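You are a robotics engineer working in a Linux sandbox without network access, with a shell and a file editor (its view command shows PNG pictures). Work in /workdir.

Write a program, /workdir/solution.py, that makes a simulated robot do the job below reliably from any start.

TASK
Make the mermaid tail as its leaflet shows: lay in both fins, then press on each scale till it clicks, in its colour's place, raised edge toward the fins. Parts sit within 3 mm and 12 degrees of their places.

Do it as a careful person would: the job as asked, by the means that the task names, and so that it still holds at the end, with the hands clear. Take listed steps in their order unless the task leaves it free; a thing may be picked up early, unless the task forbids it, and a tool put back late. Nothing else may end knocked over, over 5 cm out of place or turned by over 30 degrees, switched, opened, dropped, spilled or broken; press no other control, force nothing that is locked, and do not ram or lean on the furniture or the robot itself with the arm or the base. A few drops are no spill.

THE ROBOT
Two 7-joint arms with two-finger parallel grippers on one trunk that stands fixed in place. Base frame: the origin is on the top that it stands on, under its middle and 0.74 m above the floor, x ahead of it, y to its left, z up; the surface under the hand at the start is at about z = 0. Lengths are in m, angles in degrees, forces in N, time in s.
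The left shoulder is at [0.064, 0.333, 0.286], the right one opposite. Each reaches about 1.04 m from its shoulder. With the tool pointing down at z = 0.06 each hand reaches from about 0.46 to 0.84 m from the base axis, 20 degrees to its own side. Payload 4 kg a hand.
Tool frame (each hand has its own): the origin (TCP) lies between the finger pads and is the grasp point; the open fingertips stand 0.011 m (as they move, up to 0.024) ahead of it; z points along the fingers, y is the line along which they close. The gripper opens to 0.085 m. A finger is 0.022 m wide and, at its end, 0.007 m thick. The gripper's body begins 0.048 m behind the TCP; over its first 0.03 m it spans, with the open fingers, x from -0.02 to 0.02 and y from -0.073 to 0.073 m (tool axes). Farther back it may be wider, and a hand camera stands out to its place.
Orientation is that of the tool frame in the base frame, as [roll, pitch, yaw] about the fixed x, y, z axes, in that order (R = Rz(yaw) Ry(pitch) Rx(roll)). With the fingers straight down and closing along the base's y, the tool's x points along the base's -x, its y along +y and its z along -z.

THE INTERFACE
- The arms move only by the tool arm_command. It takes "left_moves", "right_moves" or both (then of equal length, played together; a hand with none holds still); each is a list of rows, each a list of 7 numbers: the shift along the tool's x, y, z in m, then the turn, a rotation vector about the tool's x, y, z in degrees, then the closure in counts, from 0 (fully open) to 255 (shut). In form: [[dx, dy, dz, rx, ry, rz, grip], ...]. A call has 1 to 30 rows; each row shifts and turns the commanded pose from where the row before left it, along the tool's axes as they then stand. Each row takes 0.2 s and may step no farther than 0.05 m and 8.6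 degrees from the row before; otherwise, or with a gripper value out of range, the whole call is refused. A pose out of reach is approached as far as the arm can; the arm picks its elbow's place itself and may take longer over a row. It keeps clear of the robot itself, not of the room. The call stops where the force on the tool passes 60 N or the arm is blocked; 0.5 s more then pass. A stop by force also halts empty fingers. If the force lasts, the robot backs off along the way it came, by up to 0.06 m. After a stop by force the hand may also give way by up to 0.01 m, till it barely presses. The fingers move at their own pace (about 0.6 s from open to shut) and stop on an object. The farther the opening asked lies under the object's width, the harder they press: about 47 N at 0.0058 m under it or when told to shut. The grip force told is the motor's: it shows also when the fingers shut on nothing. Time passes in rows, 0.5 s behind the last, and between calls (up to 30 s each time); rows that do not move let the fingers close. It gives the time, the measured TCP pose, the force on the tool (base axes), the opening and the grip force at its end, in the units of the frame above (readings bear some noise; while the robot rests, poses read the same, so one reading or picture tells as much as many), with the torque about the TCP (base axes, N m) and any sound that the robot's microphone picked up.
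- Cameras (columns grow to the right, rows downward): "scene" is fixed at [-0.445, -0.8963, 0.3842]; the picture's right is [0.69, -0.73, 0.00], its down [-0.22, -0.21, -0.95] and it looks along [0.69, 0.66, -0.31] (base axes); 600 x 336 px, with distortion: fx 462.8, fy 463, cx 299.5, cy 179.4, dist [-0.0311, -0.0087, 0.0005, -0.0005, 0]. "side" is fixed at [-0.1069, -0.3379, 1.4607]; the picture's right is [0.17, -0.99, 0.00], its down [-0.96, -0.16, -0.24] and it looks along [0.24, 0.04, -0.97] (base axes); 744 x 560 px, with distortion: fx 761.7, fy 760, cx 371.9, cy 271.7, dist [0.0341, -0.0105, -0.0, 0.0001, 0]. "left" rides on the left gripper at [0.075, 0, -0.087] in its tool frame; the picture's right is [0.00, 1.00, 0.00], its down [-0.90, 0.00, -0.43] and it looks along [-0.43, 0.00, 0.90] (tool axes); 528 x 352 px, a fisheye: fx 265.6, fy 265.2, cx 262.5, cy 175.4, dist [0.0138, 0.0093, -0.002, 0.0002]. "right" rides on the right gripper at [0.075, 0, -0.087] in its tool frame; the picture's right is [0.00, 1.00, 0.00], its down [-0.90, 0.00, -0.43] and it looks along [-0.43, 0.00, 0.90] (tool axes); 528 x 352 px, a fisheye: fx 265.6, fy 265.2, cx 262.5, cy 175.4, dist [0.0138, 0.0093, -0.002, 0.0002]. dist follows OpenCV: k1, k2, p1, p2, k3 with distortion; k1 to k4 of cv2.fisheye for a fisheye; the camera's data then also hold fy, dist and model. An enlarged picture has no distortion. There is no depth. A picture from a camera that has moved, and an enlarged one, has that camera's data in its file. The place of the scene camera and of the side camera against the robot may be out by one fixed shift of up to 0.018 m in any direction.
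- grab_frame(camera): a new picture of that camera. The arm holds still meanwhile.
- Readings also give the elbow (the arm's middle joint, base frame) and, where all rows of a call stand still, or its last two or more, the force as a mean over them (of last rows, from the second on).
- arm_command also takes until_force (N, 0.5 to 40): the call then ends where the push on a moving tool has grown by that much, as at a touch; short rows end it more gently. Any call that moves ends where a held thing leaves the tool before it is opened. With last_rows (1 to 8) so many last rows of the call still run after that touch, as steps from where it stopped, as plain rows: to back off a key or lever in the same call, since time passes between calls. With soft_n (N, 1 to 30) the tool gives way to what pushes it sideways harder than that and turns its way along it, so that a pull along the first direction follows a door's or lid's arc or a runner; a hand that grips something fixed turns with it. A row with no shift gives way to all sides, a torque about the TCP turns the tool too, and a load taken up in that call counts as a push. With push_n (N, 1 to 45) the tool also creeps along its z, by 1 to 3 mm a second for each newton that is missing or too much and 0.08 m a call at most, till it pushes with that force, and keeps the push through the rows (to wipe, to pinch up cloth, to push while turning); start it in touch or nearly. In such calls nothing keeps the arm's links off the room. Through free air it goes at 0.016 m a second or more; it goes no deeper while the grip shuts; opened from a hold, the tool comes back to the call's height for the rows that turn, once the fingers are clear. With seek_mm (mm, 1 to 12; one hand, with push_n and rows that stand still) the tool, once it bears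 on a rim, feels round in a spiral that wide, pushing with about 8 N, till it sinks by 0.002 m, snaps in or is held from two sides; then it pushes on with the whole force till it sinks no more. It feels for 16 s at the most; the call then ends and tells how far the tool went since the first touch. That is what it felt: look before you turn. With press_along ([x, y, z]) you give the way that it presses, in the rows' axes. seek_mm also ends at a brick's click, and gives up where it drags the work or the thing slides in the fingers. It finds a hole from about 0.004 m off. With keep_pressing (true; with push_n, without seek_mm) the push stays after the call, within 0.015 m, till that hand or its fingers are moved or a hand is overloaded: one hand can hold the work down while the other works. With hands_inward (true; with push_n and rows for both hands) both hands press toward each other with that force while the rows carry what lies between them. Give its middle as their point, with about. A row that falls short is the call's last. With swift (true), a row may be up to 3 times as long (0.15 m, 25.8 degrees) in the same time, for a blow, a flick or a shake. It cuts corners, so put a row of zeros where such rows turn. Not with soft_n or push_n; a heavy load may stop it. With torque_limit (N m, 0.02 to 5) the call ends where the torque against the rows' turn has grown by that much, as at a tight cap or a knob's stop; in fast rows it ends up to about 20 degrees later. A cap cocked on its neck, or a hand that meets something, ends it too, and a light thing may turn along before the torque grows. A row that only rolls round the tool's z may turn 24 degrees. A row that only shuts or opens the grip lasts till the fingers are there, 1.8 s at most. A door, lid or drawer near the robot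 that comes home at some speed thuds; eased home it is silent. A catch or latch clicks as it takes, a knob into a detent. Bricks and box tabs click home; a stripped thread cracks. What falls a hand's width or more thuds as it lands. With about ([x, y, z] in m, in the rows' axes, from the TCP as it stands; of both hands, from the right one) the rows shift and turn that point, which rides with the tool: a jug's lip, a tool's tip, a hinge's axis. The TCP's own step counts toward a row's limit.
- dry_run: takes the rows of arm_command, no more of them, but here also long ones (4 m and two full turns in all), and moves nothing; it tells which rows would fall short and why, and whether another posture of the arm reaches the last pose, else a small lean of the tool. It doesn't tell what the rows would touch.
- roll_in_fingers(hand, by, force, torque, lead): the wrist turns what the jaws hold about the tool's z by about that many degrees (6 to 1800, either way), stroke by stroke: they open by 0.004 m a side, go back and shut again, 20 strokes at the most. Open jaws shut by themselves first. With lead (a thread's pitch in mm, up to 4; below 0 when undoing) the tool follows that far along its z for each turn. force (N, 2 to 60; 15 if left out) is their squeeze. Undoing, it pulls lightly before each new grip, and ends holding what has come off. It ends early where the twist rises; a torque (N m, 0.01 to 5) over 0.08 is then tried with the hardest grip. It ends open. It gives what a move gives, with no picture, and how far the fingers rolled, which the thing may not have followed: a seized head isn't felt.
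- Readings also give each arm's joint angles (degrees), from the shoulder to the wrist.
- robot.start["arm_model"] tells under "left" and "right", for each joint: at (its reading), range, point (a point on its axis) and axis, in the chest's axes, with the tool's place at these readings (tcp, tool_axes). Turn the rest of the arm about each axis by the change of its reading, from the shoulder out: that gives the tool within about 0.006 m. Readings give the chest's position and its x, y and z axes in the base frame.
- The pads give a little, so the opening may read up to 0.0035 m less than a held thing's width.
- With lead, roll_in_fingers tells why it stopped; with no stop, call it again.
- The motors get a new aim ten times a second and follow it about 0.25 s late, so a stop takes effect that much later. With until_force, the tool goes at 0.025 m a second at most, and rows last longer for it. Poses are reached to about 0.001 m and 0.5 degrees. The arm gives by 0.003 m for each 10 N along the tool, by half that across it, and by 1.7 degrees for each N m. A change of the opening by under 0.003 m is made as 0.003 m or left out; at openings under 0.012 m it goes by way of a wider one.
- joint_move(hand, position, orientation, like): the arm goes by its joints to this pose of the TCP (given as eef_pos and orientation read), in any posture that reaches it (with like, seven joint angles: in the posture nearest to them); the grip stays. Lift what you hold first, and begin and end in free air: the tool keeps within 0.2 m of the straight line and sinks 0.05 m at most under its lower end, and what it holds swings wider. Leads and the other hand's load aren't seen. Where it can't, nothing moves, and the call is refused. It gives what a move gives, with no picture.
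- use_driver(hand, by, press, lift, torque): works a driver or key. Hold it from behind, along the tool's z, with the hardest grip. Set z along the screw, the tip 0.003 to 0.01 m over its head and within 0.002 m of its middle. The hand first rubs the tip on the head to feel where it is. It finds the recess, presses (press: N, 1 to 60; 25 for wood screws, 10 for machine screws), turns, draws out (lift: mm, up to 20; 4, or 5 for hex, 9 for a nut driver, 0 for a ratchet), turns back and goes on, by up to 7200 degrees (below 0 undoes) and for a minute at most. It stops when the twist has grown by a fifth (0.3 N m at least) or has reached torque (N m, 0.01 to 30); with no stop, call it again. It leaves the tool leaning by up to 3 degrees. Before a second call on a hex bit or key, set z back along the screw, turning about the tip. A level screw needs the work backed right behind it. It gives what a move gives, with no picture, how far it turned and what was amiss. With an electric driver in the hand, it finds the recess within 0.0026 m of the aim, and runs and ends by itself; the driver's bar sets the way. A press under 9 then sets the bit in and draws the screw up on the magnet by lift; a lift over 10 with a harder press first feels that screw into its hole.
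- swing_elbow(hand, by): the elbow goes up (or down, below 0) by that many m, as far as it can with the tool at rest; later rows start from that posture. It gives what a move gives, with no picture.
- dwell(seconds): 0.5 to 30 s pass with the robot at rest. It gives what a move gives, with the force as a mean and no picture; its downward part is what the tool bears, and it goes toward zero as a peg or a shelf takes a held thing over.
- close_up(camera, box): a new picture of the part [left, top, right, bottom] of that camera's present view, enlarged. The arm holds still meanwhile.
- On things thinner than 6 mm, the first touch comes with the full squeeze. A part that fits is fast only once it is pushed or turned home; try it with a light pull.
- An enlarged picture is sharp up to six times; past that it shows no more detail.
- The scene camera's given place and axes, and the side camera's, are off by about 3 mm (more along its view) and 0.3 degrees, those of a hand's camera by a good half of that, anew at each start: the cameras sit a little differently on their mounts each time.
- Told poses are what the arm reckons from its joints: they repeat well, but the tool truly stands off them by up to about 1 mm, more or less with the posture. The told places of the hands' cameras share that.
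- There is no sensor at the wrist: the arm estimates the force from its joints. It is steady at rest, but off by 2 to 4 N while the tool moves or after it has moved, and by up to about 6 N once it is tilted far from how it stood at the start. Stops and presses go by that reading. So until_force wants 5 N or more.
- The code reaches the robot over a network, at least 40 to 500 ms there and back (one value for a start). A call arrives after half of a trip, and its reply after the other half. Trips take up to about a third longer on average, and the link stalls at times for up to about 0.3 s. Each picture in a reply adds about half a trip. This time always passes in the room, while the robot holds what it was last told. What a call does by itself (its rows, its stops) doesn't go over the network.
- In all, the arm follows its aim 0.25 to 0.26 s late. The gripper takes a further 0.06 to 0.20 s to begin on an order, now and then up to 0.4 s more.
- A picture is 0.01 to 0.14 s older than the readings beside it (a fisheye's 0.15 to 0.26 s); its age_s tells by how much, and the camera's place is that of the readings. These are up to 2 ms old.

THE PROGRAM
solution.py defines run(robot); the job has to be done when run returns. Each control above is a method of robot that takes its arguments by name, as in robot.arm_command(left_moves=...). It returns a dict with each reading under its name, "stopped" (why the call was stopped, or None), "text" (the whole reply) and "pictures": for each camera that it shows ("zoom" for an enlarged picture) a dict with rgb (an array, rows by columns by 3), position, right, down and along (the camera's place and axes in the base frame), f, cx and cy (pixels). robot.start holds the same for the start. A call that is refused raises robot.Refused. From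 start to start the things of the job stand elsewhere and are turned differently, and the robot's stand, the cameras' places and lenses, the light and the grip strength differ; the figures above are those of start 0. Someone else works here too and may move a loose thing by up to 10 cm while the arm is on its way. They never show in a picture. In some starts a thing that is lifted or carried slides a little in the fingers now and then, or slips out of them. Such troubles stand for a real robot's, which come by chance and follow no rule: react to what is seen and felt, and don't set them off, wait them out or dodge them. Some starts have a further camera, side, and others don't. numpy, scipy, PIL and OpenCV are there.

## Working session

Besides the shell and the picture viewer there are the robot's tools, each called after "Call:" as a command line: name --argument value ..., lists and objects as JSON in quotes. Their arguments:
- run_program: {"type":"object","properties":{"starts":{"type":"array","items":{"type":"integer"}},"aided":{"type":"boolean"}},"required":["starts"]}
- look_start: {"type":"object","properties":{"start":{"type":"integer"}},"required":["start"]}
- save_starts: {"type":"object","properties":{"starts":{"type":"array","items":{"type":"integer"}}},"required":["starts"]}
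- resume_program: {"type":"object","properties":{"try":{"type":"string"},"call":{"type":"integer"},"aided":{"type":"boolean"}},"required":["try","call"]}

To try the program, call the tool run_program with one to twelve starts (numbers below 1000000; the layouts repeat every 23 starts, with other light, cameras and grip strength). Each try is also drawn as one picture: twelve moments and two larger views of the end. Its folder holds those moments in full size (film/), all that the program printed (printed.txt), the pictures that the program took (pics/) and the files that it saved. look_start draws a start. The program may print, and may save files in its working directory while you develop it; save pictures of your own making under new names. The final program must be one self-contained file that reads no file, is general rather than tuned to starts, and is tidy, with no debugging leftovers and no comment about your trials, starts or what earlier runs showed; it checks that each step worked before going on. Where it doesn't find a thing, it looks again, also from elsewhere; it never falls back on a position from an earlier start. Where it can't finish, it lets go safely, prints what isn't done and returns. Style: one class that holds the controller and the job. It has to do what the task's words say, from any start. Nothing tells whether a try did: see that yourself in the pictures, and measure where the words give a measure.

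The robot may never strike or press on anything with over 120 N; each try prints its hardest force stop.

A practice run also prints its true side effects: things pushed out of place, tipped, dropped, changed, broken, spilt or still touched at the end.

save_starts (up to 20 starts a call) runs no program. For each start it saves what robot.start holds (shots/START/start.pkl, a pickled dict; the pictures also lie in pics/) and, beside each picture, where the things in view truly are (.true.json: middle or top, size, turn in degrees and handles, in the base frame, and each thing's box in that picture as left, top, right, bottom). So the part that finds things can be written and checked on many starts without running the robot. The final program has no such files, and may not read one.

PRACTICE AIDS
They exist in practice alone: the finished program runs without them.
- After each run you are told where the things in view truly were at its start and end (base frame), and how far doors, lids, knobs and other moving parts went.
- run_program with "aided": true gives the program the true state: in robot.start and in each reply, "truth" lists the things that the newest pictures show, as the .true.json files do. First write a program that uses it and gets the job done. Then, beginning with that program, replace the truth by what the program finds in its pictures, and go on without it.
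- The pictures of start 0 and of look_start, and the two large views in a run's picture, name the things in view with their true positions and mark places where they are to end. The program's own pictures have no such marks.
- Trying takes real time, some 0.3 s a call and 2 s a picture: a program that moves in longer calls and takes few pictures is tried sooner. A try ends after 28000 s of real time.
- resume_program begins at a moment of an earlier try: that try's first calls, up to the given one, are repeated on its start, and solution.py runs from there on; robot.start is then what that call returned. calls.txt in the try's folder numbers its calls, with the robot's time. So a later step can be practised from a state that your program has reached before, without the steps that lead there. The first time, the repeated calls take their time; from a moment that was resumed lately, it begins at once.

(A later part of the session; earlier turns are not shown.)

```bash
cd /workdir && wc -l src/* && cat make.sh && cat src/1_poses.py src/2_robot.py
```

```text
   97 src/1_poses.py
  122 src/2_robot.py
  146 src/3_parts.py
  309 src/4_vision.py
  751 src/5_job.py
 1425 total
#!/bin/bash
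cd /workdir
for f in src/[1-5]*.py; do cat $f; case $f in *5_*) ;; *) echo;; esac; done > solution.py
if [ "$1" != final ]; then cat dev/debug.py >> solution.py; [ -n "$1" ] && echo "LIMIT = $1" >> solution.py; fi
python3 -m py_compile solution.py && wc -l solution.py
"""Builds the mermaid tail: lays both fins into the form, then presses on the scales row by row.

Lengths are in metres, angles in degrees, poses are 4 x 4 matrices in the base frame.
"""
import time
from types import SimpleNamespace as Record

import cv2
import numpy as np
from scipy import ndimage
from scipy.optimize import least_squares
from scipy.spatial.transform import Rotation

# ---------------------------------------------------------------------------------------- Poses

inv = np.linalg.inv


def length(vectors):
    return np.linalg.norm(vectors, axis=-1)


def unit(vectors):
    return vectors / (length(vectors)[..., None] + 1e-12)


def turn(axis, degrees):
    """Turns about a coordinate axis."""
    angle = np.radians(np.asarray(degrees, float))
    i, j = {"x": (1, 2), "y": (2, 0), "z": (0, 1)}[axis]
    T = np.tile(np.eye(4), angle.shape + (1, 1))
    T[..., i, i] = T[..., j, j] = np.cos(angle)
    T[..., j, i] = np.sin(angle)
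    T[..., i, j] = -np.sin(angle)
    return T


def shift(x=0.0, y=0.0, z=0.0):
    offset = np.stack(np.broadcast_arrays(x, y, z), -1)
    T = np.tile(np.eye(4), offset.shape[:-1] + (1, 1))
    T[..., :3, 3] = offset
    return T


def pose(axes, origin):
    T = shift(*np.moveaxis(np.asarray(origin, float), -1, 0))
    T[..., :3, :3] = axes
    return T


def nudge(step):
    """The pose change for a shift and a rotation vector (radians), given as six numbers."""
    return pose(Rotation.from_rotvec(step[..., 3:]).as_matrix(), step[..., :3])


def place(T, points):
    return points @ np.swapaxes(T[..., :3, :3], -1, -2) + T[..., None, :3, 3]


def origin(T):
    return T[..., :3, 3]


def heading(T):
    return np.degrees(np.arctan2(T[..., 1, 0], T[..., 0, 0]))


def angle_between(a, b):
    return np.degrees(np.arccos(np.clip((unit(a) * unit(b)).sum(-1), -1, 1)))


def every(*values):
    """All combinations of the values, as one flat array for each."""
    return [grid.ravel() for grid in np.meshgrid(*values, indexing="ij")]


def level(points, z):
    return np.c_[points[:, :2], np.full(len(points), z)]


def balls(centres, radius=0.0):
    """Obstacles are rows of x, y, z and radius."""
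    return np.c_[centres, np.full(len(centres), radius)]


def placed_balls(T, obstacles):
    return np.c_[place(T, obstacles[:, :3]), obstacles[:, 3]]


def apart(a, b):
    """The level distance between points."""
    return length(a[..., :2] - b[..., :2])


UP = np.array([0.0, 0.0, 1.0])
DOWN = turn("y", 180)

# ------------------------------------------------------------------------------------ The robot

HANDS = ("left", "right")
SWIVELS = np.array([0.0, -15, 15, -35, 35])
ARM_RADIUS = 0.055
TRAVEL_HEIGHT = 0.11
GRAZE = 0.0025  # the fingers may brush a flat top, so it counts as this much lower
# The camera pole between the arms, as balls (x, y, z, radius): foot, neck, shaft and bracket.
POLE = np.r_[[[0, 0, 0, 0.053], [0, 0, 0.02, 0.053], [0, 0, 0.06, 0.04]],
             np.linspace([-0.015, 0, 0.13, 0.03], [-0.07, 0, 0.4, 0.03], 8),
             np.c_[tuple(every(np.linspace(-0.04, 0.062, 7), [-0.015, 0.015], [0.1], [0.019]))]]


def arm_geometry(model, chest):
    """The arm's links when it stands straight up, unwound from the told model."""
    T, points, signs = np.eye(4), [], []
    for point, axis, angle in zip(np.array(model["point"]), np.array(model["axis"]), model["at"]):
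        points.append(place(T, point)[0])
        signs.append(np.sign((T[:3, :3] @ axis).sum()))
        back = Rotation.from_rotvec(-unit(axis) * angle, degrees=True).as_matrix()
        T = T @ pose(back, point - back @ point)
    tcp = place(T, np.array(model["tcp"]))[0]
    shoulder = np.array([*points[0][:2], points[1][2]])
    return Record(shoulder=shoulder + chest, signs=np.array(signs), range=np.array(model["range"]),
                  offset=points[2][1] - shoulder[1], jog=points[5][1] - points[2][1],
                  upper=points[3][2] - points[1][2], fore=points[5][2] - points[3][2], hand=tcp[2] - points[5][2])


def forward(arm, joints):
    """Elbow, wrist and tool pose at these joint angles."""
    a = np.moveaxis(joints * arm.signs, -1, 0)
    elbow = (shift(*arm.shoulder) @ turn("z", a[0]) @ turn("y", a[1]) @ shift(y=arm.offset) @ turn("z", a[2])
             @ shift(0, arm.jog, arm.upper) @ turn("y", a[3]))
    wrist = elbow @ shift(z=arm.fore) @ turn("z", a[4]) @ turn("y", a[5])
    return origin(elbow), origin(wrist), wrist @ turn("z", a[6] + 180) @ shift(z=arm.hand)


def postures(arm, tools):
    """Elbow-up joint angles for each tool pose and each swivel of the upper arm; NaN where there are none."""
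    to = (origin(tools) - tools[..., :3, 2] * arm.hand - arm.shoulder)[..., None, :]
    a3 = np.radians(SWIVELS) + 0 * to[..., 0]
    c3, s3 = np.cos(a3), np.sin(a3)
    rest = arm.offset ** 2 + arm.jog ** 2 + arm.upper ** 2 + arm.fore ** 2 + 2 * arm.offset * arm.jog * c3
    by_cos, by_sin = 2 * arm.upper * arm.fore, 2 * arm.offset * arm.fore * s3
    with np.errstate(invalid="ignore"):
        a4 = np.arctan2(by_sin, by_cos) + np.arccos(((to ** 2).sum(-1) - rest) / np.hypot(by_cos, by_sin))
        ux = c3 * arm.fore * np.sin(a4) - s3 * arm.jog
        uy = s3 * arm.fore * np.sin(a4) + c3 * arm.jog + arm.offset
        uz = arm.upper + arm.fore * np.cos(a4)
        a2 = np.arccos(to[..., 2] / np.hypot(ux, uz)) - np.arctan2(ux, uz)
    a1 = np.arctan2(to[..., 1], to[..., 0]) - np.arctan2(uy, np.cos(a2) * ux + np.sin(a2) * uz)
    a1, a2, a3, a4 = np.degrees([a1, a2, a3, a4])
    forearm = turn("z", a1) @ turn("y", a2) @ turn("z", a3) @ turn("y", a4)
    M = np.swapaxes(forearm[..., :3, :3], -1, -2) @ tools[..., None, :3, :3]
    a5, a6, a7 = np.degrees([np.arctan2(M[..., 1, 2], M[..., 0, 2]), np.arccos(np.clip(M[..., 2, 2], -1, 1)),
                             np.arctan2(-M[..., 2, 1], M[..., 2, 0])])
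    return (np.stack([a1, a2, a3, a4, a5, a6, a7], -1) * arm.signs + 180) % 360 - 180


def strain(arm, joints):
    """How awkward postures are: near a stop, a stretched elbow, a straight wrist or the pole; infinite beyond."""
    outward = joints[..., 0] * arm.signs[0] * np.sign(arm.shoulder[1])
    room = np.minimum(joints - arm.range[:, 0], arm.range[:, 1] - joints).min(-1)
    room = np.min([room, np.abs(joints[..., 3]) - 15, np.abs(joints[..., 5]) - 8, 125 - outward, 103 + outward], 0)
    return np.where(room > 2.5, 3 * np.maximum(15 - room, 0) + 0.4 * np.abs(joints[..., 2]), np.inf)


def backed_off(tools):
    """The tool poses drawn back along the fingers up to the height for travel."""
    rise = np.maximum(TRAVEL_HEIGHT - tools[..., 2, 3], 0.04)
    return tools @ shift(z=-rise / np.maximum(-tools[..., 2, 2], 0.3))


def approaches(arm, tools):
    """For each tool pose, the cost of coming down to it and the joint angles to begin from."""
    low, high = postures(arm, tools), postures(arm, backed_off(tools))
    slant = angle_between(tools[:, :3, 2], -UP)[:, None]
    cost = (strain(arm, low) + strain(arm, high)) / 2 + np.maximum(slant - 20, 0)
    cost = np.where((np.abs(low - high).max(-1) < 60) & (slant < 62), cost, np.inf)
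    return cost.min(1), high[np.arange(len(tools)), cost.argmin(1)]


def arm_balls(arm, joints):
    """Balls that cover an arm from its foot to its gripper's body."""
    elbow, wrist, tool = forward(arm, joints)
    knots = [arm.shoulder * [1, 1, 0], arm.shoulder, elbow, wrist, place(tool, -0.12 * UP)[0]]
    return balls(np.concatenate([np.linspace(a, b, 12) for a, b in zip(knots, knots[1:])]), ARM_RADIUS)


def fingertip(width):
    """How far the fingertips stand ahead of the TCP at this opening."""
    return np.sqrt(0.0571 ** 2 - (width / 2 - 0.0055) ** 2) - 0.032


def hand_boxes(width):
    """Lower and upper corners of boxes that cover the half of a hand toward its +y, in the tool frame."""
    tip, gap = fingertip(width), width / 2
    return np.array([[[-0.011, gap, tip - 0.04], [0.011, gap + 0.0068, tip]],
                     [[-0.011, gap, tip - 0.04], [0.011, gap + 0.0135, tip - 0.0065]],
                     [[-0.02, gap, -0.09], [0.02, gap + 0.032, tip - 0.036]],
                     [[-0.02, -0.01, -0.09], [0.02, 0.05, -0.048]],
                     [[-0.055, -0.01, -0.17], [0.1, 0.05, -0.08]],
                     [[-0.047, -0.01, -0.3], [0.047, 0.047, -0.17]]])


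def box_corners(boxes):
    return boxes[:, np.array(every([0, 1], [0, 1], [0, 1])).T, [0, 1, 2]]


def clearance(tools, width, obstacles):
    """The least gap between the hand at each tool pose and the table or the balls."""
    boxes = hand_boxes(width)
    corners = box_corners(boxes).reshape(-1, 3)
    gaps = place(tools, np.r_[corners, corners * [1, -1, 1]])[..., 2].min(-1) + GRAZE
    points = place(inv(tools), obstacles[:, :3]).astype(np.float32)
    points[..., 1] = np.abs(points[..., 1])
    for low, high in boxes.astype(np.float32):
        outside = np.maximum(low - points, points - high)
        distance = length(np.maximum(outside, 0)) + np.minimum(outside.max(-1), 0) - obstacles[:, 3]
        gaps = np.minimum(gaps, distance.min(-1, initial=np.inf))
    return gaps
```

```bash
cd /workdir && cat src/3_parts.py
```

```text
# ------------------------------------------------------------------------------------ The things

# The leaflet's rows of scales, from the fins on.
PATTERN = [["purple"],
           ["white", "white"],
           ["white", "pink", "white"],
           ["purple", "pink", "pink", "purple"],
           ["pink", "white", "pink"],
           ["purple", "pink", "pink", "purple"]]


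def slab(outline, top, bottom, spacing, straight=0.0):
    """A flat shape: evenly spaced points on the top edge of an anticlockwise outline, their tangents, and its top.

    Sides shorter than `straight` only stand for rounded corners and get no points.
    """
    sides = np.roll(outline, -1, 0) - outline
    ends = np.cumsum(length(sides))
    along = np.arange(spacing / 2, ends[-1], spacing)
    i = np.searchsorted(ends, along)
    rim = outline[i] + sides[i] - unit(sides[i]) * (ends[i] - along)[:, None]
    keep = length(sides[i]) > straight
    grid = np.c_[tuple(every(*map(np.arange, outline.min(0), outline.max(0), [spacing] * 2)))]
    inside = [cv2.pointPolygonTest(outline.astype(np.float32), tuple(point), True) > spacing / 3 for point in grid]
    return Record(outline=outline, top=top, bottom=bottom, rim=level(rim[keep], top), face=level(grid[inside], top),
                  tangents=level(unit(sides[i[keep]]), 0), edge=level(rim, top))


def hull_points(shape, T):
    return place(T, np.r_[level(shape.outline, shape.top), level(shape.outline, shape.bottom)])


def rectangle(x0, x1, y0, y1):
    return np.array([[x0, y0], [x1, y0], [x1, y1], [x0, y1]])


def grasp_set(grips, height, bites, sides):
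    """Tool poses in a part's frame that pinch its rim, leaning by various angles about the closing line.

    A grip is the closing direction, the middle's x, the width, a cost, and whether it serves to put the part in.
    A bite is how far the fingertips reach past the rim's middle; from a shallow one the rim may slip.
    A leaning finger takes the rim with its lower corner. A side is 0 for the top and 180 for the underside.
    """
    leans = [0, -8, 8, -16, 16, -26, 26, -36, 36, -46, 46, -56, 56]
    side, i, flip, lean, bite = every(sides, range(len(grips)), [0, 180], leans, bites)
    closing, x, width, cost, direct = np.array(grips, float)[i].T
    corner = np.minimum(np.abs(lean) * 0.0003, 0.0095 - bite)
    depth = bite + (0.011 - corner) * np.sin(np.radians(np.abs(lean))) / 2
    tools = (turn("x", side) @ shift(x, 0, height) @ turn("z", closing + flip - 90) @ DOWN @ turn("y", lean)
             @ shift(corner * np.sign(lean), 0, bite - fingertip(width)))
    return Record(tools=tools, width=width, direct=(direct > 0) & (np.abs(lean) < 40) & (side == 0),
                  cost=cost + 1.5 * np.abs(lean) + 60000 * np.maximum(max(bites) - depth, 0))


def tilt(degrees, toward):
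    return turn("z", toward) @ turn("y", degrees) @ turn("z", -toward)


def scale_shape():
    """A scale's plate, with x toward its round, raised edge; the hub stands under it."""
    arc = np.radians(np.linspace(-115, 115, 60))
    disc = np.c_[0.003 + 0.022 * np.cos(arc), 0.022 * np.sin(arc)]
    shape = slab(np.r_[disc, [[-0.02495, 0.0069], [-0.02495, -0.0069]]], 0.0025, -0.0025, 0.0037)
    shape.rest = shift(z=0.0111) @ turn("y", -14)
    shape.seated, shape.perched = 0.0014, 0.0055  # how far above its place it rests around the peg, and on top of it
    hub = place(inv(shape.rest), level(disc[::6] * 0.25, 0))
    shape.solid = balls(np.r_[shape.face + 0.001 * UP, shape.edge, shape.edge - 0.005 * UP, hub])
    sideways = [(closing, 0.003, 0.0435, 30 + abs(closing - 90), False) for closing in range(60, 121, 15)]
    shape.grasps = grasp_set([(0, 0, 0.05, 0, True)] + sideways, 0, [0.002, 0.003, 0.0042], [0, 180])
    # Ways to put it down, each with its cost. Let go on its rim, it falls over on to its hub.
    shape.stances = [(0, shape.rest), (60, shift(z=0.002) @ shape.rest)]
    for cost, degrees, lift in ((300, 30, 0), (400, 66, 0), (420, 66, 0.006), (440, 72, 0), (460, 72, 0.006)):
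        shape.stances += [(cost, shift(z=lift - place(T, shape.solid[:, :3])[:, 2].min()) @ T)
                          for T in tilt(degrees, np.arange(0, 360, 90))]
    shape.stances.append((900, shift(z=0.0056) @ turn("x", 180)))
    return shape


def fin_shape():
    """A fin, with x toward its pointed end."""
    arc = np.radians(np.arange(0, 360, 3))
    shape = slab(np.c_[0.0497 * np.cos(arc), 0.023 * np.sin(arc) * (1 - 0.24 * np.cos(arc))], 0.009, 0, 0.0043)
    shape.rest = np.eye(4)
    shape.seated, shape.perched = 0.0002, 0.003  # how far above its place it rests within the ring, and on top of it
    shape.solid = balls(np.r_[shape.face + 0.002 * UP, shape.edge])
    grips = [(90, -0.01, 0.047, 0, True), (90, -0.02, 0.046, 40, True), (90, 0.002, 0.046, 40, True)]
    shape.grasps = grasp_set(grips, 0.006, [0.002], [0])
    shape.stances = [(0, shape.rest), (60, shift(z=0.005))]
    return shape


def form_shape():
    """The form, with x toward the fins, and the places on it in the order in which they are filled."""
    half = np.array([[-162, 89], [-160, 95.5], [-153, 98.5], [-63, 100.2], [-50, 98], [-38, 92], [53, 34], [82, 79],
                     [89.5, 87], [101, 90.8], [149, 97.2], [157, 94.5], [157.8, 86], [128.8, 0]]) / 1000
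    shape = slab(np.r_[half, half[-2::-1] * [1, -1]][::-1], 0.014, 0, 0.004, straight=0.02)
    shape.places = [Record(name=f"fin {n}", kind="fin", foot=shift(0.1051, 0.05 * side, shape.top) @ turn("z", 42 * side))
                    for n, side in ((1, 1), (2, -1))]
    for row, colours in enumerate(PATTERN):
        for n, colour in enumerate(colours):
            foot = shift(0.04 - 0.034 * row, (n - (len(colours) - 1) / 2) * 0.047, shape.top)
            shape.places.append(Record(name=f"{colour} scale {n + 1} of row {row + 1}", kind=colour, foot=foot))
    rings = [place(spot.foot, level(FIN.edge * 1.06, 0.003)) for spot in shape.places[:2]]
    pegs = np.array([origin(spot.foot) + 0.003 * UP for spot in shape.places[2:]])
    shape.solid = np.r_[balls(np.concatenate([shape.face, shape.edge] + rings) - GRAZE * UP), balls(pegs, 0.003)]
    return shape


def board_shape():
    shape = slab(rectangle(-0.104, 0.104, -0.104, 0.104), 0.012, 0, 0.004)
    pins = np.c_[tuple(every([-0.075, 0, 0.075], [-0.075, 0, 0.075], [0.0145]))]
    shape.solid = np.r_[balls(np.r_[shape.face, shape.edge] - GRAZE * UP), balls(pins, 0.003)]
    return shape


def leaflet_shape():
    """The leaning leaflet, from the middle of its lower edge, with x toward its back and the wall behind it."""
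    face = place(turn("y", -60), level(np.c_[tuple(every(np.linspace(0, 0.3, 26), np.linspace(-0.21, 0.21, 36)))], 0))
    wall = np.c_[tuple(every([0.25], np.arange(-1, 1, 0.05), np.arange(0, 0.6, 0.05)))]
    foot = np.c_[tuple(every(np.arange(0, 0.17, 0.015), [-0.21, 0.21], [0]))]
    return Record(solid=np.r_[balls(np.r_[face, foot], 0.006), balls(wall, 0.04)], hull=np.r_[face, foot])


SCALE, FIN = scale_shape(), fin_shape()
FORM, BOARD, LEAFLET = form_shape(), board_shape(), leaflet_shape()
SHAPES = {"fin": FIN, "pink": SCALE, "purple": SCALE, "white": SCALE}
COLOURS = {"fin": "pink", "pink": "pink", "purple": "purple", "white": "white"}


def foot_of(part):
    """The pose of a part's underside, which is level when it stands as it should."""
    return part.pose @ inv(SHAPES[part.kind].rest)


def solid_of(part):
    return placed_balls(part.pose, SHAPES[part.kind].solid)


def covers(upper, lower):
    """Whether the one part would be caught if the other were lifted straight up."""
    if apart(origin(upper.pose), origin(lower.pose)) > 0.1 or upper is lower:
        return False
    a, b = solid_of(upper)[:, None], solid_of(lower)[None]
    near = apart(a, b) < 0.0025
    return near.sum() > 2 and (a[..., 2] - b[..., 2])[near].mean() > 0
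```

```bash
cd /workdir && cat src/4_vision.py
```

```text
# ------------------------------------------------------------------------------------- Pictures

# Shades of each material against the table's grey: log red/green, log blue/green, log brightness.
SHADES = {
    "table": [(0, 0, -0.9), (0, 0, -0.6), (0, 0, -0.3), (0, 0, 0)],
    "white": [(0.04, -0.02, 0.36), (0.04, -0.02, 0.6)],
    "pink": [(0.34, 0.09, 0.25), (0.19, 0.05, 0.35), (0.45, 0.12, -0.1), (0.24, 0.07, -0.3)],
    "purple": [(0.33, 0.36, 0.03), (0.17, 0.19, 0.3), (0.45, 0.5, -0.35), (0.58, 0.68, -0.55), (0.2, 0.22, -0.4)],
    "teal": [(-0.13, -0.03, 0.3), (-0.16, -0.04, 0), (-0.3, -0.04, -0.3)],
    "wood": [(0.2, -0.36, 0.2), (0.16, -0.25, 0.3), (0.25, -0.45, -0.3)],
    "other": [(0.85, 0.9, -0.3), (1.2, 1.3, -0.6)],
}
MATERIALS = list(SHADES)
VIEW_ERROR = 0.0003


def tones(rgb):
    red, green, blue = np.moveaxis(np.log(rgb.astype(np.float32) + 6), -1, 0)
    return np.stack([red - green, blue - green, (red + green + blue) / 3], -1)


def project(view, points):
    seen = place(inv(view.camera), points)
    return seen[..., :2] / np.maximum(seen[..., 2:], 1e-3) * view.f + view.centre


def read(layer, pixels):
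    """A layer's values at an array of pixel places; NaN outside it."""
    rows = pixels.reshape(len(pixels), -1, 2).astype(np.float32)
    values = cv2.remap(layer, rows, None, cv2.INTER_LINEAR, borderValue=(np.nan,) * 4)
    return values.reshape(pixels.shape[:-1] + layer.shape[2:])


def paint(view, layer, points, value, margin):
    """Fills the convex hull of the points in a layer of the view, with a margin in pixels."""
    ahead = points[place(inv(view.camera), points)[:, 2] > 0.005]
    if len(ahead) > 2:
        hull = cv2.convexHull(np.clip(project(view, ahead), -2e4, 2e4).astype(np.int32))
        cv2.fillConvexPoly(layer, hull, value)
        cv2.polylines(layer, [hull], True, value, 2 * margin + 1)


def hide(view, points, margin=2):
    paint(view, view.hidden, points, 1, margin)


def classify(view, grey):
    """Gives the view its colour contrasts and, for each material, how likely each pixel shows it."""
    tone = tones(cv2.GaussianBlur(view.rgb, (0, 0), 0.8)) - grey.astype(np.float32)
    neutral = length(tone[..., :2]) < 0.1
    light = np.where(neutral & (view.hidden == 0), tone[..., 2], 0)
    shrink = 15 * view.distance / (0.11 * view.f)
    small = cv2.resize(np.clip(light * 100 + 128, 0, 255).astype(np.uint8), None, fx=shrink, fy=shrink, interpolation=cv2.INTER_AREA)
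    glare = (cv2.resize(cv2.medianBlur(small, 15), light.shape[::-1]).astype(np.float32) - 128) / 100
    tone[..., 2] -= glare * neutral
    weights = np.array([22, 22, 8], np.float32)
    far = np.array([np.min([(((tone - np.float32(shade)) * weights) ** 2).sum(-1) for shade in shades], 0) for shades in SHADES.values()])
    odds = np.exp((far.min(0) - far) / 2)
    view.likely = dict(zip(MATERIALS, odds / odds.sum(0)))
    mix = np.array([[1, 1, 1], [5, -5, 0], [0, -5, 5]], np.float32) / 3
    view.contrast = cv2.GaussianBlur(view.rgb.astype(np.float32), (0, 0), 0.5) @ mix.T / np.float32(np.exp(grey[2]))


def layers(view, material):
    """The view's contrasts and how likely it shows the material or a highlight on it."""
    stack = np.dstack([view.contrast, view.likely[material] + view.likely["white"] * (material in ("pink", "purple"))])
    stack[view.hidden > 0] = np.nan
    return stack


def find_edges(shape, poses, view, stack, reach):
    """Searches across each rim point's edge. Gives the directions searched, the offsets found and their strengths.

    Where the shape's side is in sight, its top and bottom edges are matched together.
    """
    eye = place(inv(poses), origin(view.camera)[None])
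    facing, thickness = np.sign(eye[..., 2:]), (shape.top - shape.bottom) * UP
    rim = shape.rim - (facing < 0) * thickness
    across = facing * unit(np.cross(shape.tangents, eye - rim))
    side_seen = (np.cross(shape.tangents, UP) * (eye - rim)).sum(-1, keepdims=True) > 0
    steps = np.arange(-8, 9, dtype=np.float32) / 6
    strength, likely = 0, []
    for points in (rim, rim - facing * side_seen * thickness):
        middle, end = (project(view, place(poses, points + across * k)).astype(np.float32)[..., None, :] for k in (0, reach))
        profile = read(stack, middle + (end - middle) * steps[:, None])
        change = profile[..., 3:-1, :3] - profile[..., 1:-3, :3]
        change = np.sqrt(np.einsum("...k,...k", change, change))
        strength = strength + change / (change + 0.2) / 2
        likely.append(profile[..., 3])
    inside, outside = (likely[0][..., :-4] + likely[0][..., 1:-3]) / 2, (likely[1][..., 4:] + likely[1][..., 3:-1]) / 2
    merit = strength * (0.3 + 0.7 * inside) * (1 - 0.6 * outside) * (1 - 0.25 * steps[2:-2] ** 2)
    seen = np.isfinite(merit[..., 4:9]).all(-1)
    merit = np.nan_to_num(merit)
    best = merit[..., 1:-1].argmax(-1)[..., None] + 1
    before, peak, after = (np.take_along_axis(merit, best + k, -1)[..., 0] for k in (-1, 0, 1))
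    between = np.clip((after - before) / (2 * (2 * peak - before - after).clip(1e-6)), -1, 1)
    offsets = (best[..., 0] - 6 + between) * reach / 6
    return across, offsets, np.where(seen, peak, np.nan)


def fit(shape, poses, views, material, reaches, spread):
    """Fits a shape to its edges in the views from each of the poses.

    `spread` tells how far off the poses may be, in their own axes (three shifts, three turns in radians).
    The result holds for the first view; the arm's errors may shift the others sideways against it.
    """
    stacks, count = [layers(view, material) for view in views], len(views)
    sideways = np.array([view.camera[:3, :2] for view in views])
    prior = 1 / np.r_[spread, [1e-6] * 2, [VIEW_ERROR] * 2 * (count - 1)] ** 2
    drift = np.zeros((len(poses), len(prior)))
    for reach in reaches:
        shifts = np.einsum("vik,pvk->vip", sideways, drift[:, 6:].reshape(-1, count, 2))
        found = [find_edges(shape, shift(*by) @ poses, view, stack, reach) for by, view, stack in zip(shifts, views, stacks)]
        across, offsets, strength = (np.concatenate(part, 1) for part in zip(*found))
        by_view = (across @ np.swapaxes(poses[:, :3, :3], 1, 2)).reshape(len(poses), count, -1, 3) @ sideways
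        by_view = (by_view[:, :, :, None] * np.eye(count)[:, None, :, None]).reshape(len(poses), -1, 2 * count)
        slopes = np.concatenate([across, np.cross(np.tile(shape.rim, (count, 1)), across), by_view], -1)
        trust = np.minimum(np.nan_to_num(strength) / 0.3, 1) ** 2 / (0.3 * reach) ** 2
        misses = offsets
        for tolerance in (1.0, 0.5, 0.25, 0.2):
            weighted = np.swapaxes(slopes, 1, 2) * (trust / (1 + (misses / (tolerance * reach)) ** 2))[:, None]
            step = np.linalg.solve(weighted @ slopes + np.diag(prior), weighted @ offsets[..., None] - (prior * drift)[..., None])
            misses = offsets - (slopes @ step)[..., 0]
        poses, drift = poses @ nudge(step[:, :6, 0]), drift + step[..., 0]
    seen = np.isfinite(strength)
    support = np.minimum(np.nan_to_num(strength) / 0.1, 1) / (1 + (misses / (0.4 * reach)) ** 4)
    return Record(poses=poses, support=support.sum(1) / np.maximum(seen.sum(1), 1), seen=seen.mean(1),
                  across=across, misses=misses, strength=strength)


def shows(views, material, points):
    """For each view, how likely it shows the material at the points; NaN where it does not see them."""
    return np.array([read(np.where(view.hidden > 0, np.float32(np.nan), view.likely[material]), project(view, points))
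                     for view in views])


def mean_seen(values, axis, weights=1.0):
    weights = np.isfinite(values) * weights
    return (np.nan_to_num(values) * weights).sum(axis) / np.maximum(weights.sum(axis), 1e-9)


def inner_points(shape):
    return np.concatenate([shape.rim[::2] * [k, k, 1] for k in (0.85, 0.65, 0.35)])


def judge(kind, poses, views, reaches, spread=(0.02,) * 3 + (0.6,) * 3):
    """Fits a kind of part from each pose. Gives the poses and their scores, best first, without doubles."""
    shape = SHAPES[kind]
    result = fit(shape, poses, views, COLOURS[kind], reaches, spread)
    poses = result.poses
    filled = mean_seen(shows(views, COLOURS[kind], place(poses, inner_points(shape))), (0, 2))
    scores = result.support * np.minimum(filled / 0.8, 1) * np.minimum(0.4 + result.seen, 1) * (result.seen > 0.25)
    scores *= hull_points(shape, poses)[..., 2].min(-1) > -0.004
    marks = place(poses, shape.rim[::10])
    kept = []
    for i in np.argsort(-scores):
        if not kept or length(marks[kept] - marks[i]).max(-1).min() > 0.004:
            kept.append(i)
    return poses[kept], scores[kept]


def guesses(kind, views, centre, radius, tipped):
    """Poses from which to search for a kind of part, tipped by so much, wherever its colour shows within the radius."""
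    blur, least = {0: (3.5, 0.7), 38: (2, 0.6), 75: (1.5, 0.5)}[tipped]
    x, y = np.meshgrid(*[np.arange(-radius - 0.02, radius + 0.02, 0.002)] * 2)
    grid = np.stack([x, y, 0 * x], -1) + centre + 0.008 * (tipped > 45) * UP
    cover = cv2.GaussianBlur(mean_seen(shows(views, COLOURS[kind], grid), 0), (0, 0), blur)
    cover[np.hypot(x, y) > radius] = 0
    seeds = []
    while cover.max() > least and len(seeds) < 25:
        seeds.append(grid.reshape(-1, 3)[cover.argmax()])
        cover[length(grid - seeds[-1]) < (0.016 if kind == "fin" else 0.011)] = 0
    if kind == "fin":
        rests = shift(z=-0.012)[None]
    else:
        rests = tilt(tipped, np.arange(0, 360, 72)) if tipped else turn("y", -14)[None]
    seed, yaw, rest = every(range(len(seeds)), np.arange(0, 360, 36), range(len(rests)))
    return shift(*np.array(seeds)[seed].T) @ turn("z", yaw) @ rests[rest] if seeds else np.zeros((0, 4, 4))


def hole_contrast(T, views):
    """How much darker than the ring around it the hole in a scale's hub looks, if it lay at this pose."""
    foot, circle = T @ inv(SCALE.rest), turn("z", np.arange(0, 360, 45))[:, :3, 0]
    centres = foot @ shift(*every(*[np.linspace(-0.002, 0.002, 7)] * 2))
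    contrasts = []
    for view in views:
        if angle_between(origin(view.camera) - origin(foot), -foot[:3, 2]) < 65:
            hole, ring = (read(view.contrast[..., 0], project(view, place(centres, circle * r))) for r in (0.001, 0.004))
            contrasts.append(np.nan_to_num(1 - hole.mean(1) / (ring.min(1) + 0.01)).max())
    return np.mean(contrasts or 0)


def right_way_up(T, views):
    """A scale's outline is the same from both sides; its hub tells them apart."""
    upright, inverted = sorted([T, T @ turn("x", 180)], key=lambda option: -option[2, 2])
    sunk = (upright @ inv(SCALE.rest))[2, 3] < -0.003
    return inverted if sunk or hole_contrast(inverted, views) > 0.17 else upright


def find_parts(views, centre, radius, expected, fixed):
    """The fins and scales within the radius, but for the fixed ones.

    The clearest is taken first and hidden, so that it does not count against what lies under it.
    """
    views = [Record(**{**vars(view), "hidden": view.hidden.copy()}) for view in views]
    parts = []
    for tipped, least in ((0, 0.8), (38, 0.68), (75, 0.75)):
        hopes = {}
        for kind in SHAPES:
            poses = guesses(kind, views, centre, radius, tipped)
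            if len(poses):
                poses = judge(kind, poses, views, [0.009, 0.007, 0.005])[0]
            poses = np.array([*poses[:20 + len(poses) // 5], *(part.pose for part in expected if part.kind == kind)])
            if len(poses):
                hopes[kind] = judge(kind, poses, views, [0.005, 0.004, 0.003, 0.002])[0][:25]
        while hopes:
            judged = {kind: judge(kind, poses, views, [0.002]) for kind, poses in hopes.items()}
            kind = max(judged, key=lambda name: judged[name][1][0])
            T, score = (values[0] for values in judge(kind, judged[kind][0][:1], views, [0.002, 0.0015]))
            if score < least:
                break
            parts.append(Record(kind=kind, pose=T if kind == "fin" else right_way_up(T, views), score=score))
            for view in views:
                hide(view, hull_points(SHAPES[kind], T))
            hopes = {kind: poses[scores > 0.3] for kind, (poses, scores) in judged.items() if scores[0] > 0.3}
        for view in views:
            for part in fixed:
                hide(view, hull_points(SHAPES[part.kind], part.pose))
    return [part for part in parts if part.pose[2, 3] < 0.065 and (part.kind != "fin" or part.pose[2, 2] > 0.2)
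            and not any(same_place(part, other) for other in fixed)]


def same_place(a, b):
    return a.kind == b.kind and length(origin(a.pose) - origin(b.pose)) < 0.012


CELL = 0.004
CELLS = np.stack(np.meshgrid(np.arange(0, 0.85, CELL), np.arange(-1, 1, CELL), [0.013], indexing="ij"), -1)[:, :, 0]


def from_above(views, material):
    """How likely the material lies at each cell of the table, trusting steep views most."""
    steepness = np.array([unit(origin(view.camera) - CELLS)[..., 2] ** 8 for view in views])
    return mean_seen(shows(views, material, CELLS), 0, steepness)


def match(layer, inside, outside, headings):
    """The level pose at which the layer is most present at the inside points and absent at each outside set."""
    middle = int(max(length(points[:, :2]).max() for points in outside) / CELL) + 2
    best = Record(score=-np.inf)
    for angle in headings:
        kernel = np.zeros((2 * middle + 1,) * 2, np.float32)
        for points, weight in [(inside, 1)] + [(points, -1 / len(outside)) for points in outside]:
            np.add.at(kernel, tuple(np.round(place(turn("z", angle), points)[:, :2] / CELL).astype(int).T + middle),
                      weight / len(points))
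        scores = cv2.filter2D(layer.astype(np.float32), -1, kernel, borderType=cv2.BORDER_CONSTANT)
        if scores.max() > best.score:
            best = Record(score=scores.max(), pose=shift(*CELLS.reshape(-1, 3)[scores.argmax(), :2]) @ turn("z", angle))
    return best


def locate(shape, material, views, layer, headings):
    """The pose of a large flat thing that lies on the table, or None."""
    outward = np.cross(shape.tangents, UP)
    found = match(layer, shape.face[::3], [shape.rim + outward * 0.012], headings)
    if found.score > 0.45:
        result = fit(shape, found.pose[None], views, material, [0.014, 0.008, 0.005, 0.004], [0.02, 0.02, 1e-5, 1e-5, 1e-5, 0.1])
        if result.support[0] > 0.5:
            return result.poses[0]
    return None


def locate_leaflet(views):
    """The leaflet's lower edge: a white band of its length, with the table before it and beside it."""
    def band(xs, ys):
        return level(np.c_[tuple(every(xs, ys))], 0)

    along, beside = np.linspace(-0.2, 0.2, 80), [-0.235, -0.225, -0.215, 0.215, 0.225, 0.235]
    found = match(from_above(views, "white"), band([0.004, 0.008, 0.012], along),
                  [band([-0.004, -0.008], along), band([0.004, 0.008, 0.012], beside)], np.arange(-30, 31))
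    return found.pose @ shift(0.005) if found.score > 0.25 else None


def calibrate(views, form, mount):
    """Refines the camera's mount on the tool and the form's pose, so that all views agree on the form's outline."""
    told = mount
    for reach in (0.008, 0.004, 0.003):
        sightings = []
        for view in views:
            view.camera = view.tool @ mount
            result = fit(FORM, form[None], [view], "teal", [reach] * 2, [0.004] * 3 + [0.01] * 3)
            good = (np.nan_to_num(result.strength[0]) > 0.1) & (np.abs(result.misses[0]) < 0.4 * reach)
            rim, across, T = FORM.rim[good], result.across[0][good], inv(view.camera) @ result.poses[0]
            sightings.append((view.tool, rim, across @ T[:3, :3].T, place(T, rim + across * result.misses[0][good, None])))

        def changed(x):
            return form @ shift(x[0], x[1]) @ turn("z", x[2]), mount @ nudge(x[3:])

        def misses(x):
            new_form, new_mount = changed(x)
            edges = [((place(inv(tool @ new_mount) @ new_form, rim) - seen) * across).sum(-1) / 0.003
                     for tool, rim, across, seen in sightings]
            off = inv(told) @ new_mount
            return np.concatenate(edges + [origin(off) / 0.003, Rotation.from_matrix(off[:3, :3]).as_rotvec() / 0.004])

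        form, mount = changed(least_squares(misses, np.zeros(9), x_scale="jac").x)
    support = np.mean([len(rim) for _, rim, _, _ in sightings]) / len(FORM.rim)
    return (form, mount) if support > 0.5 else None
```

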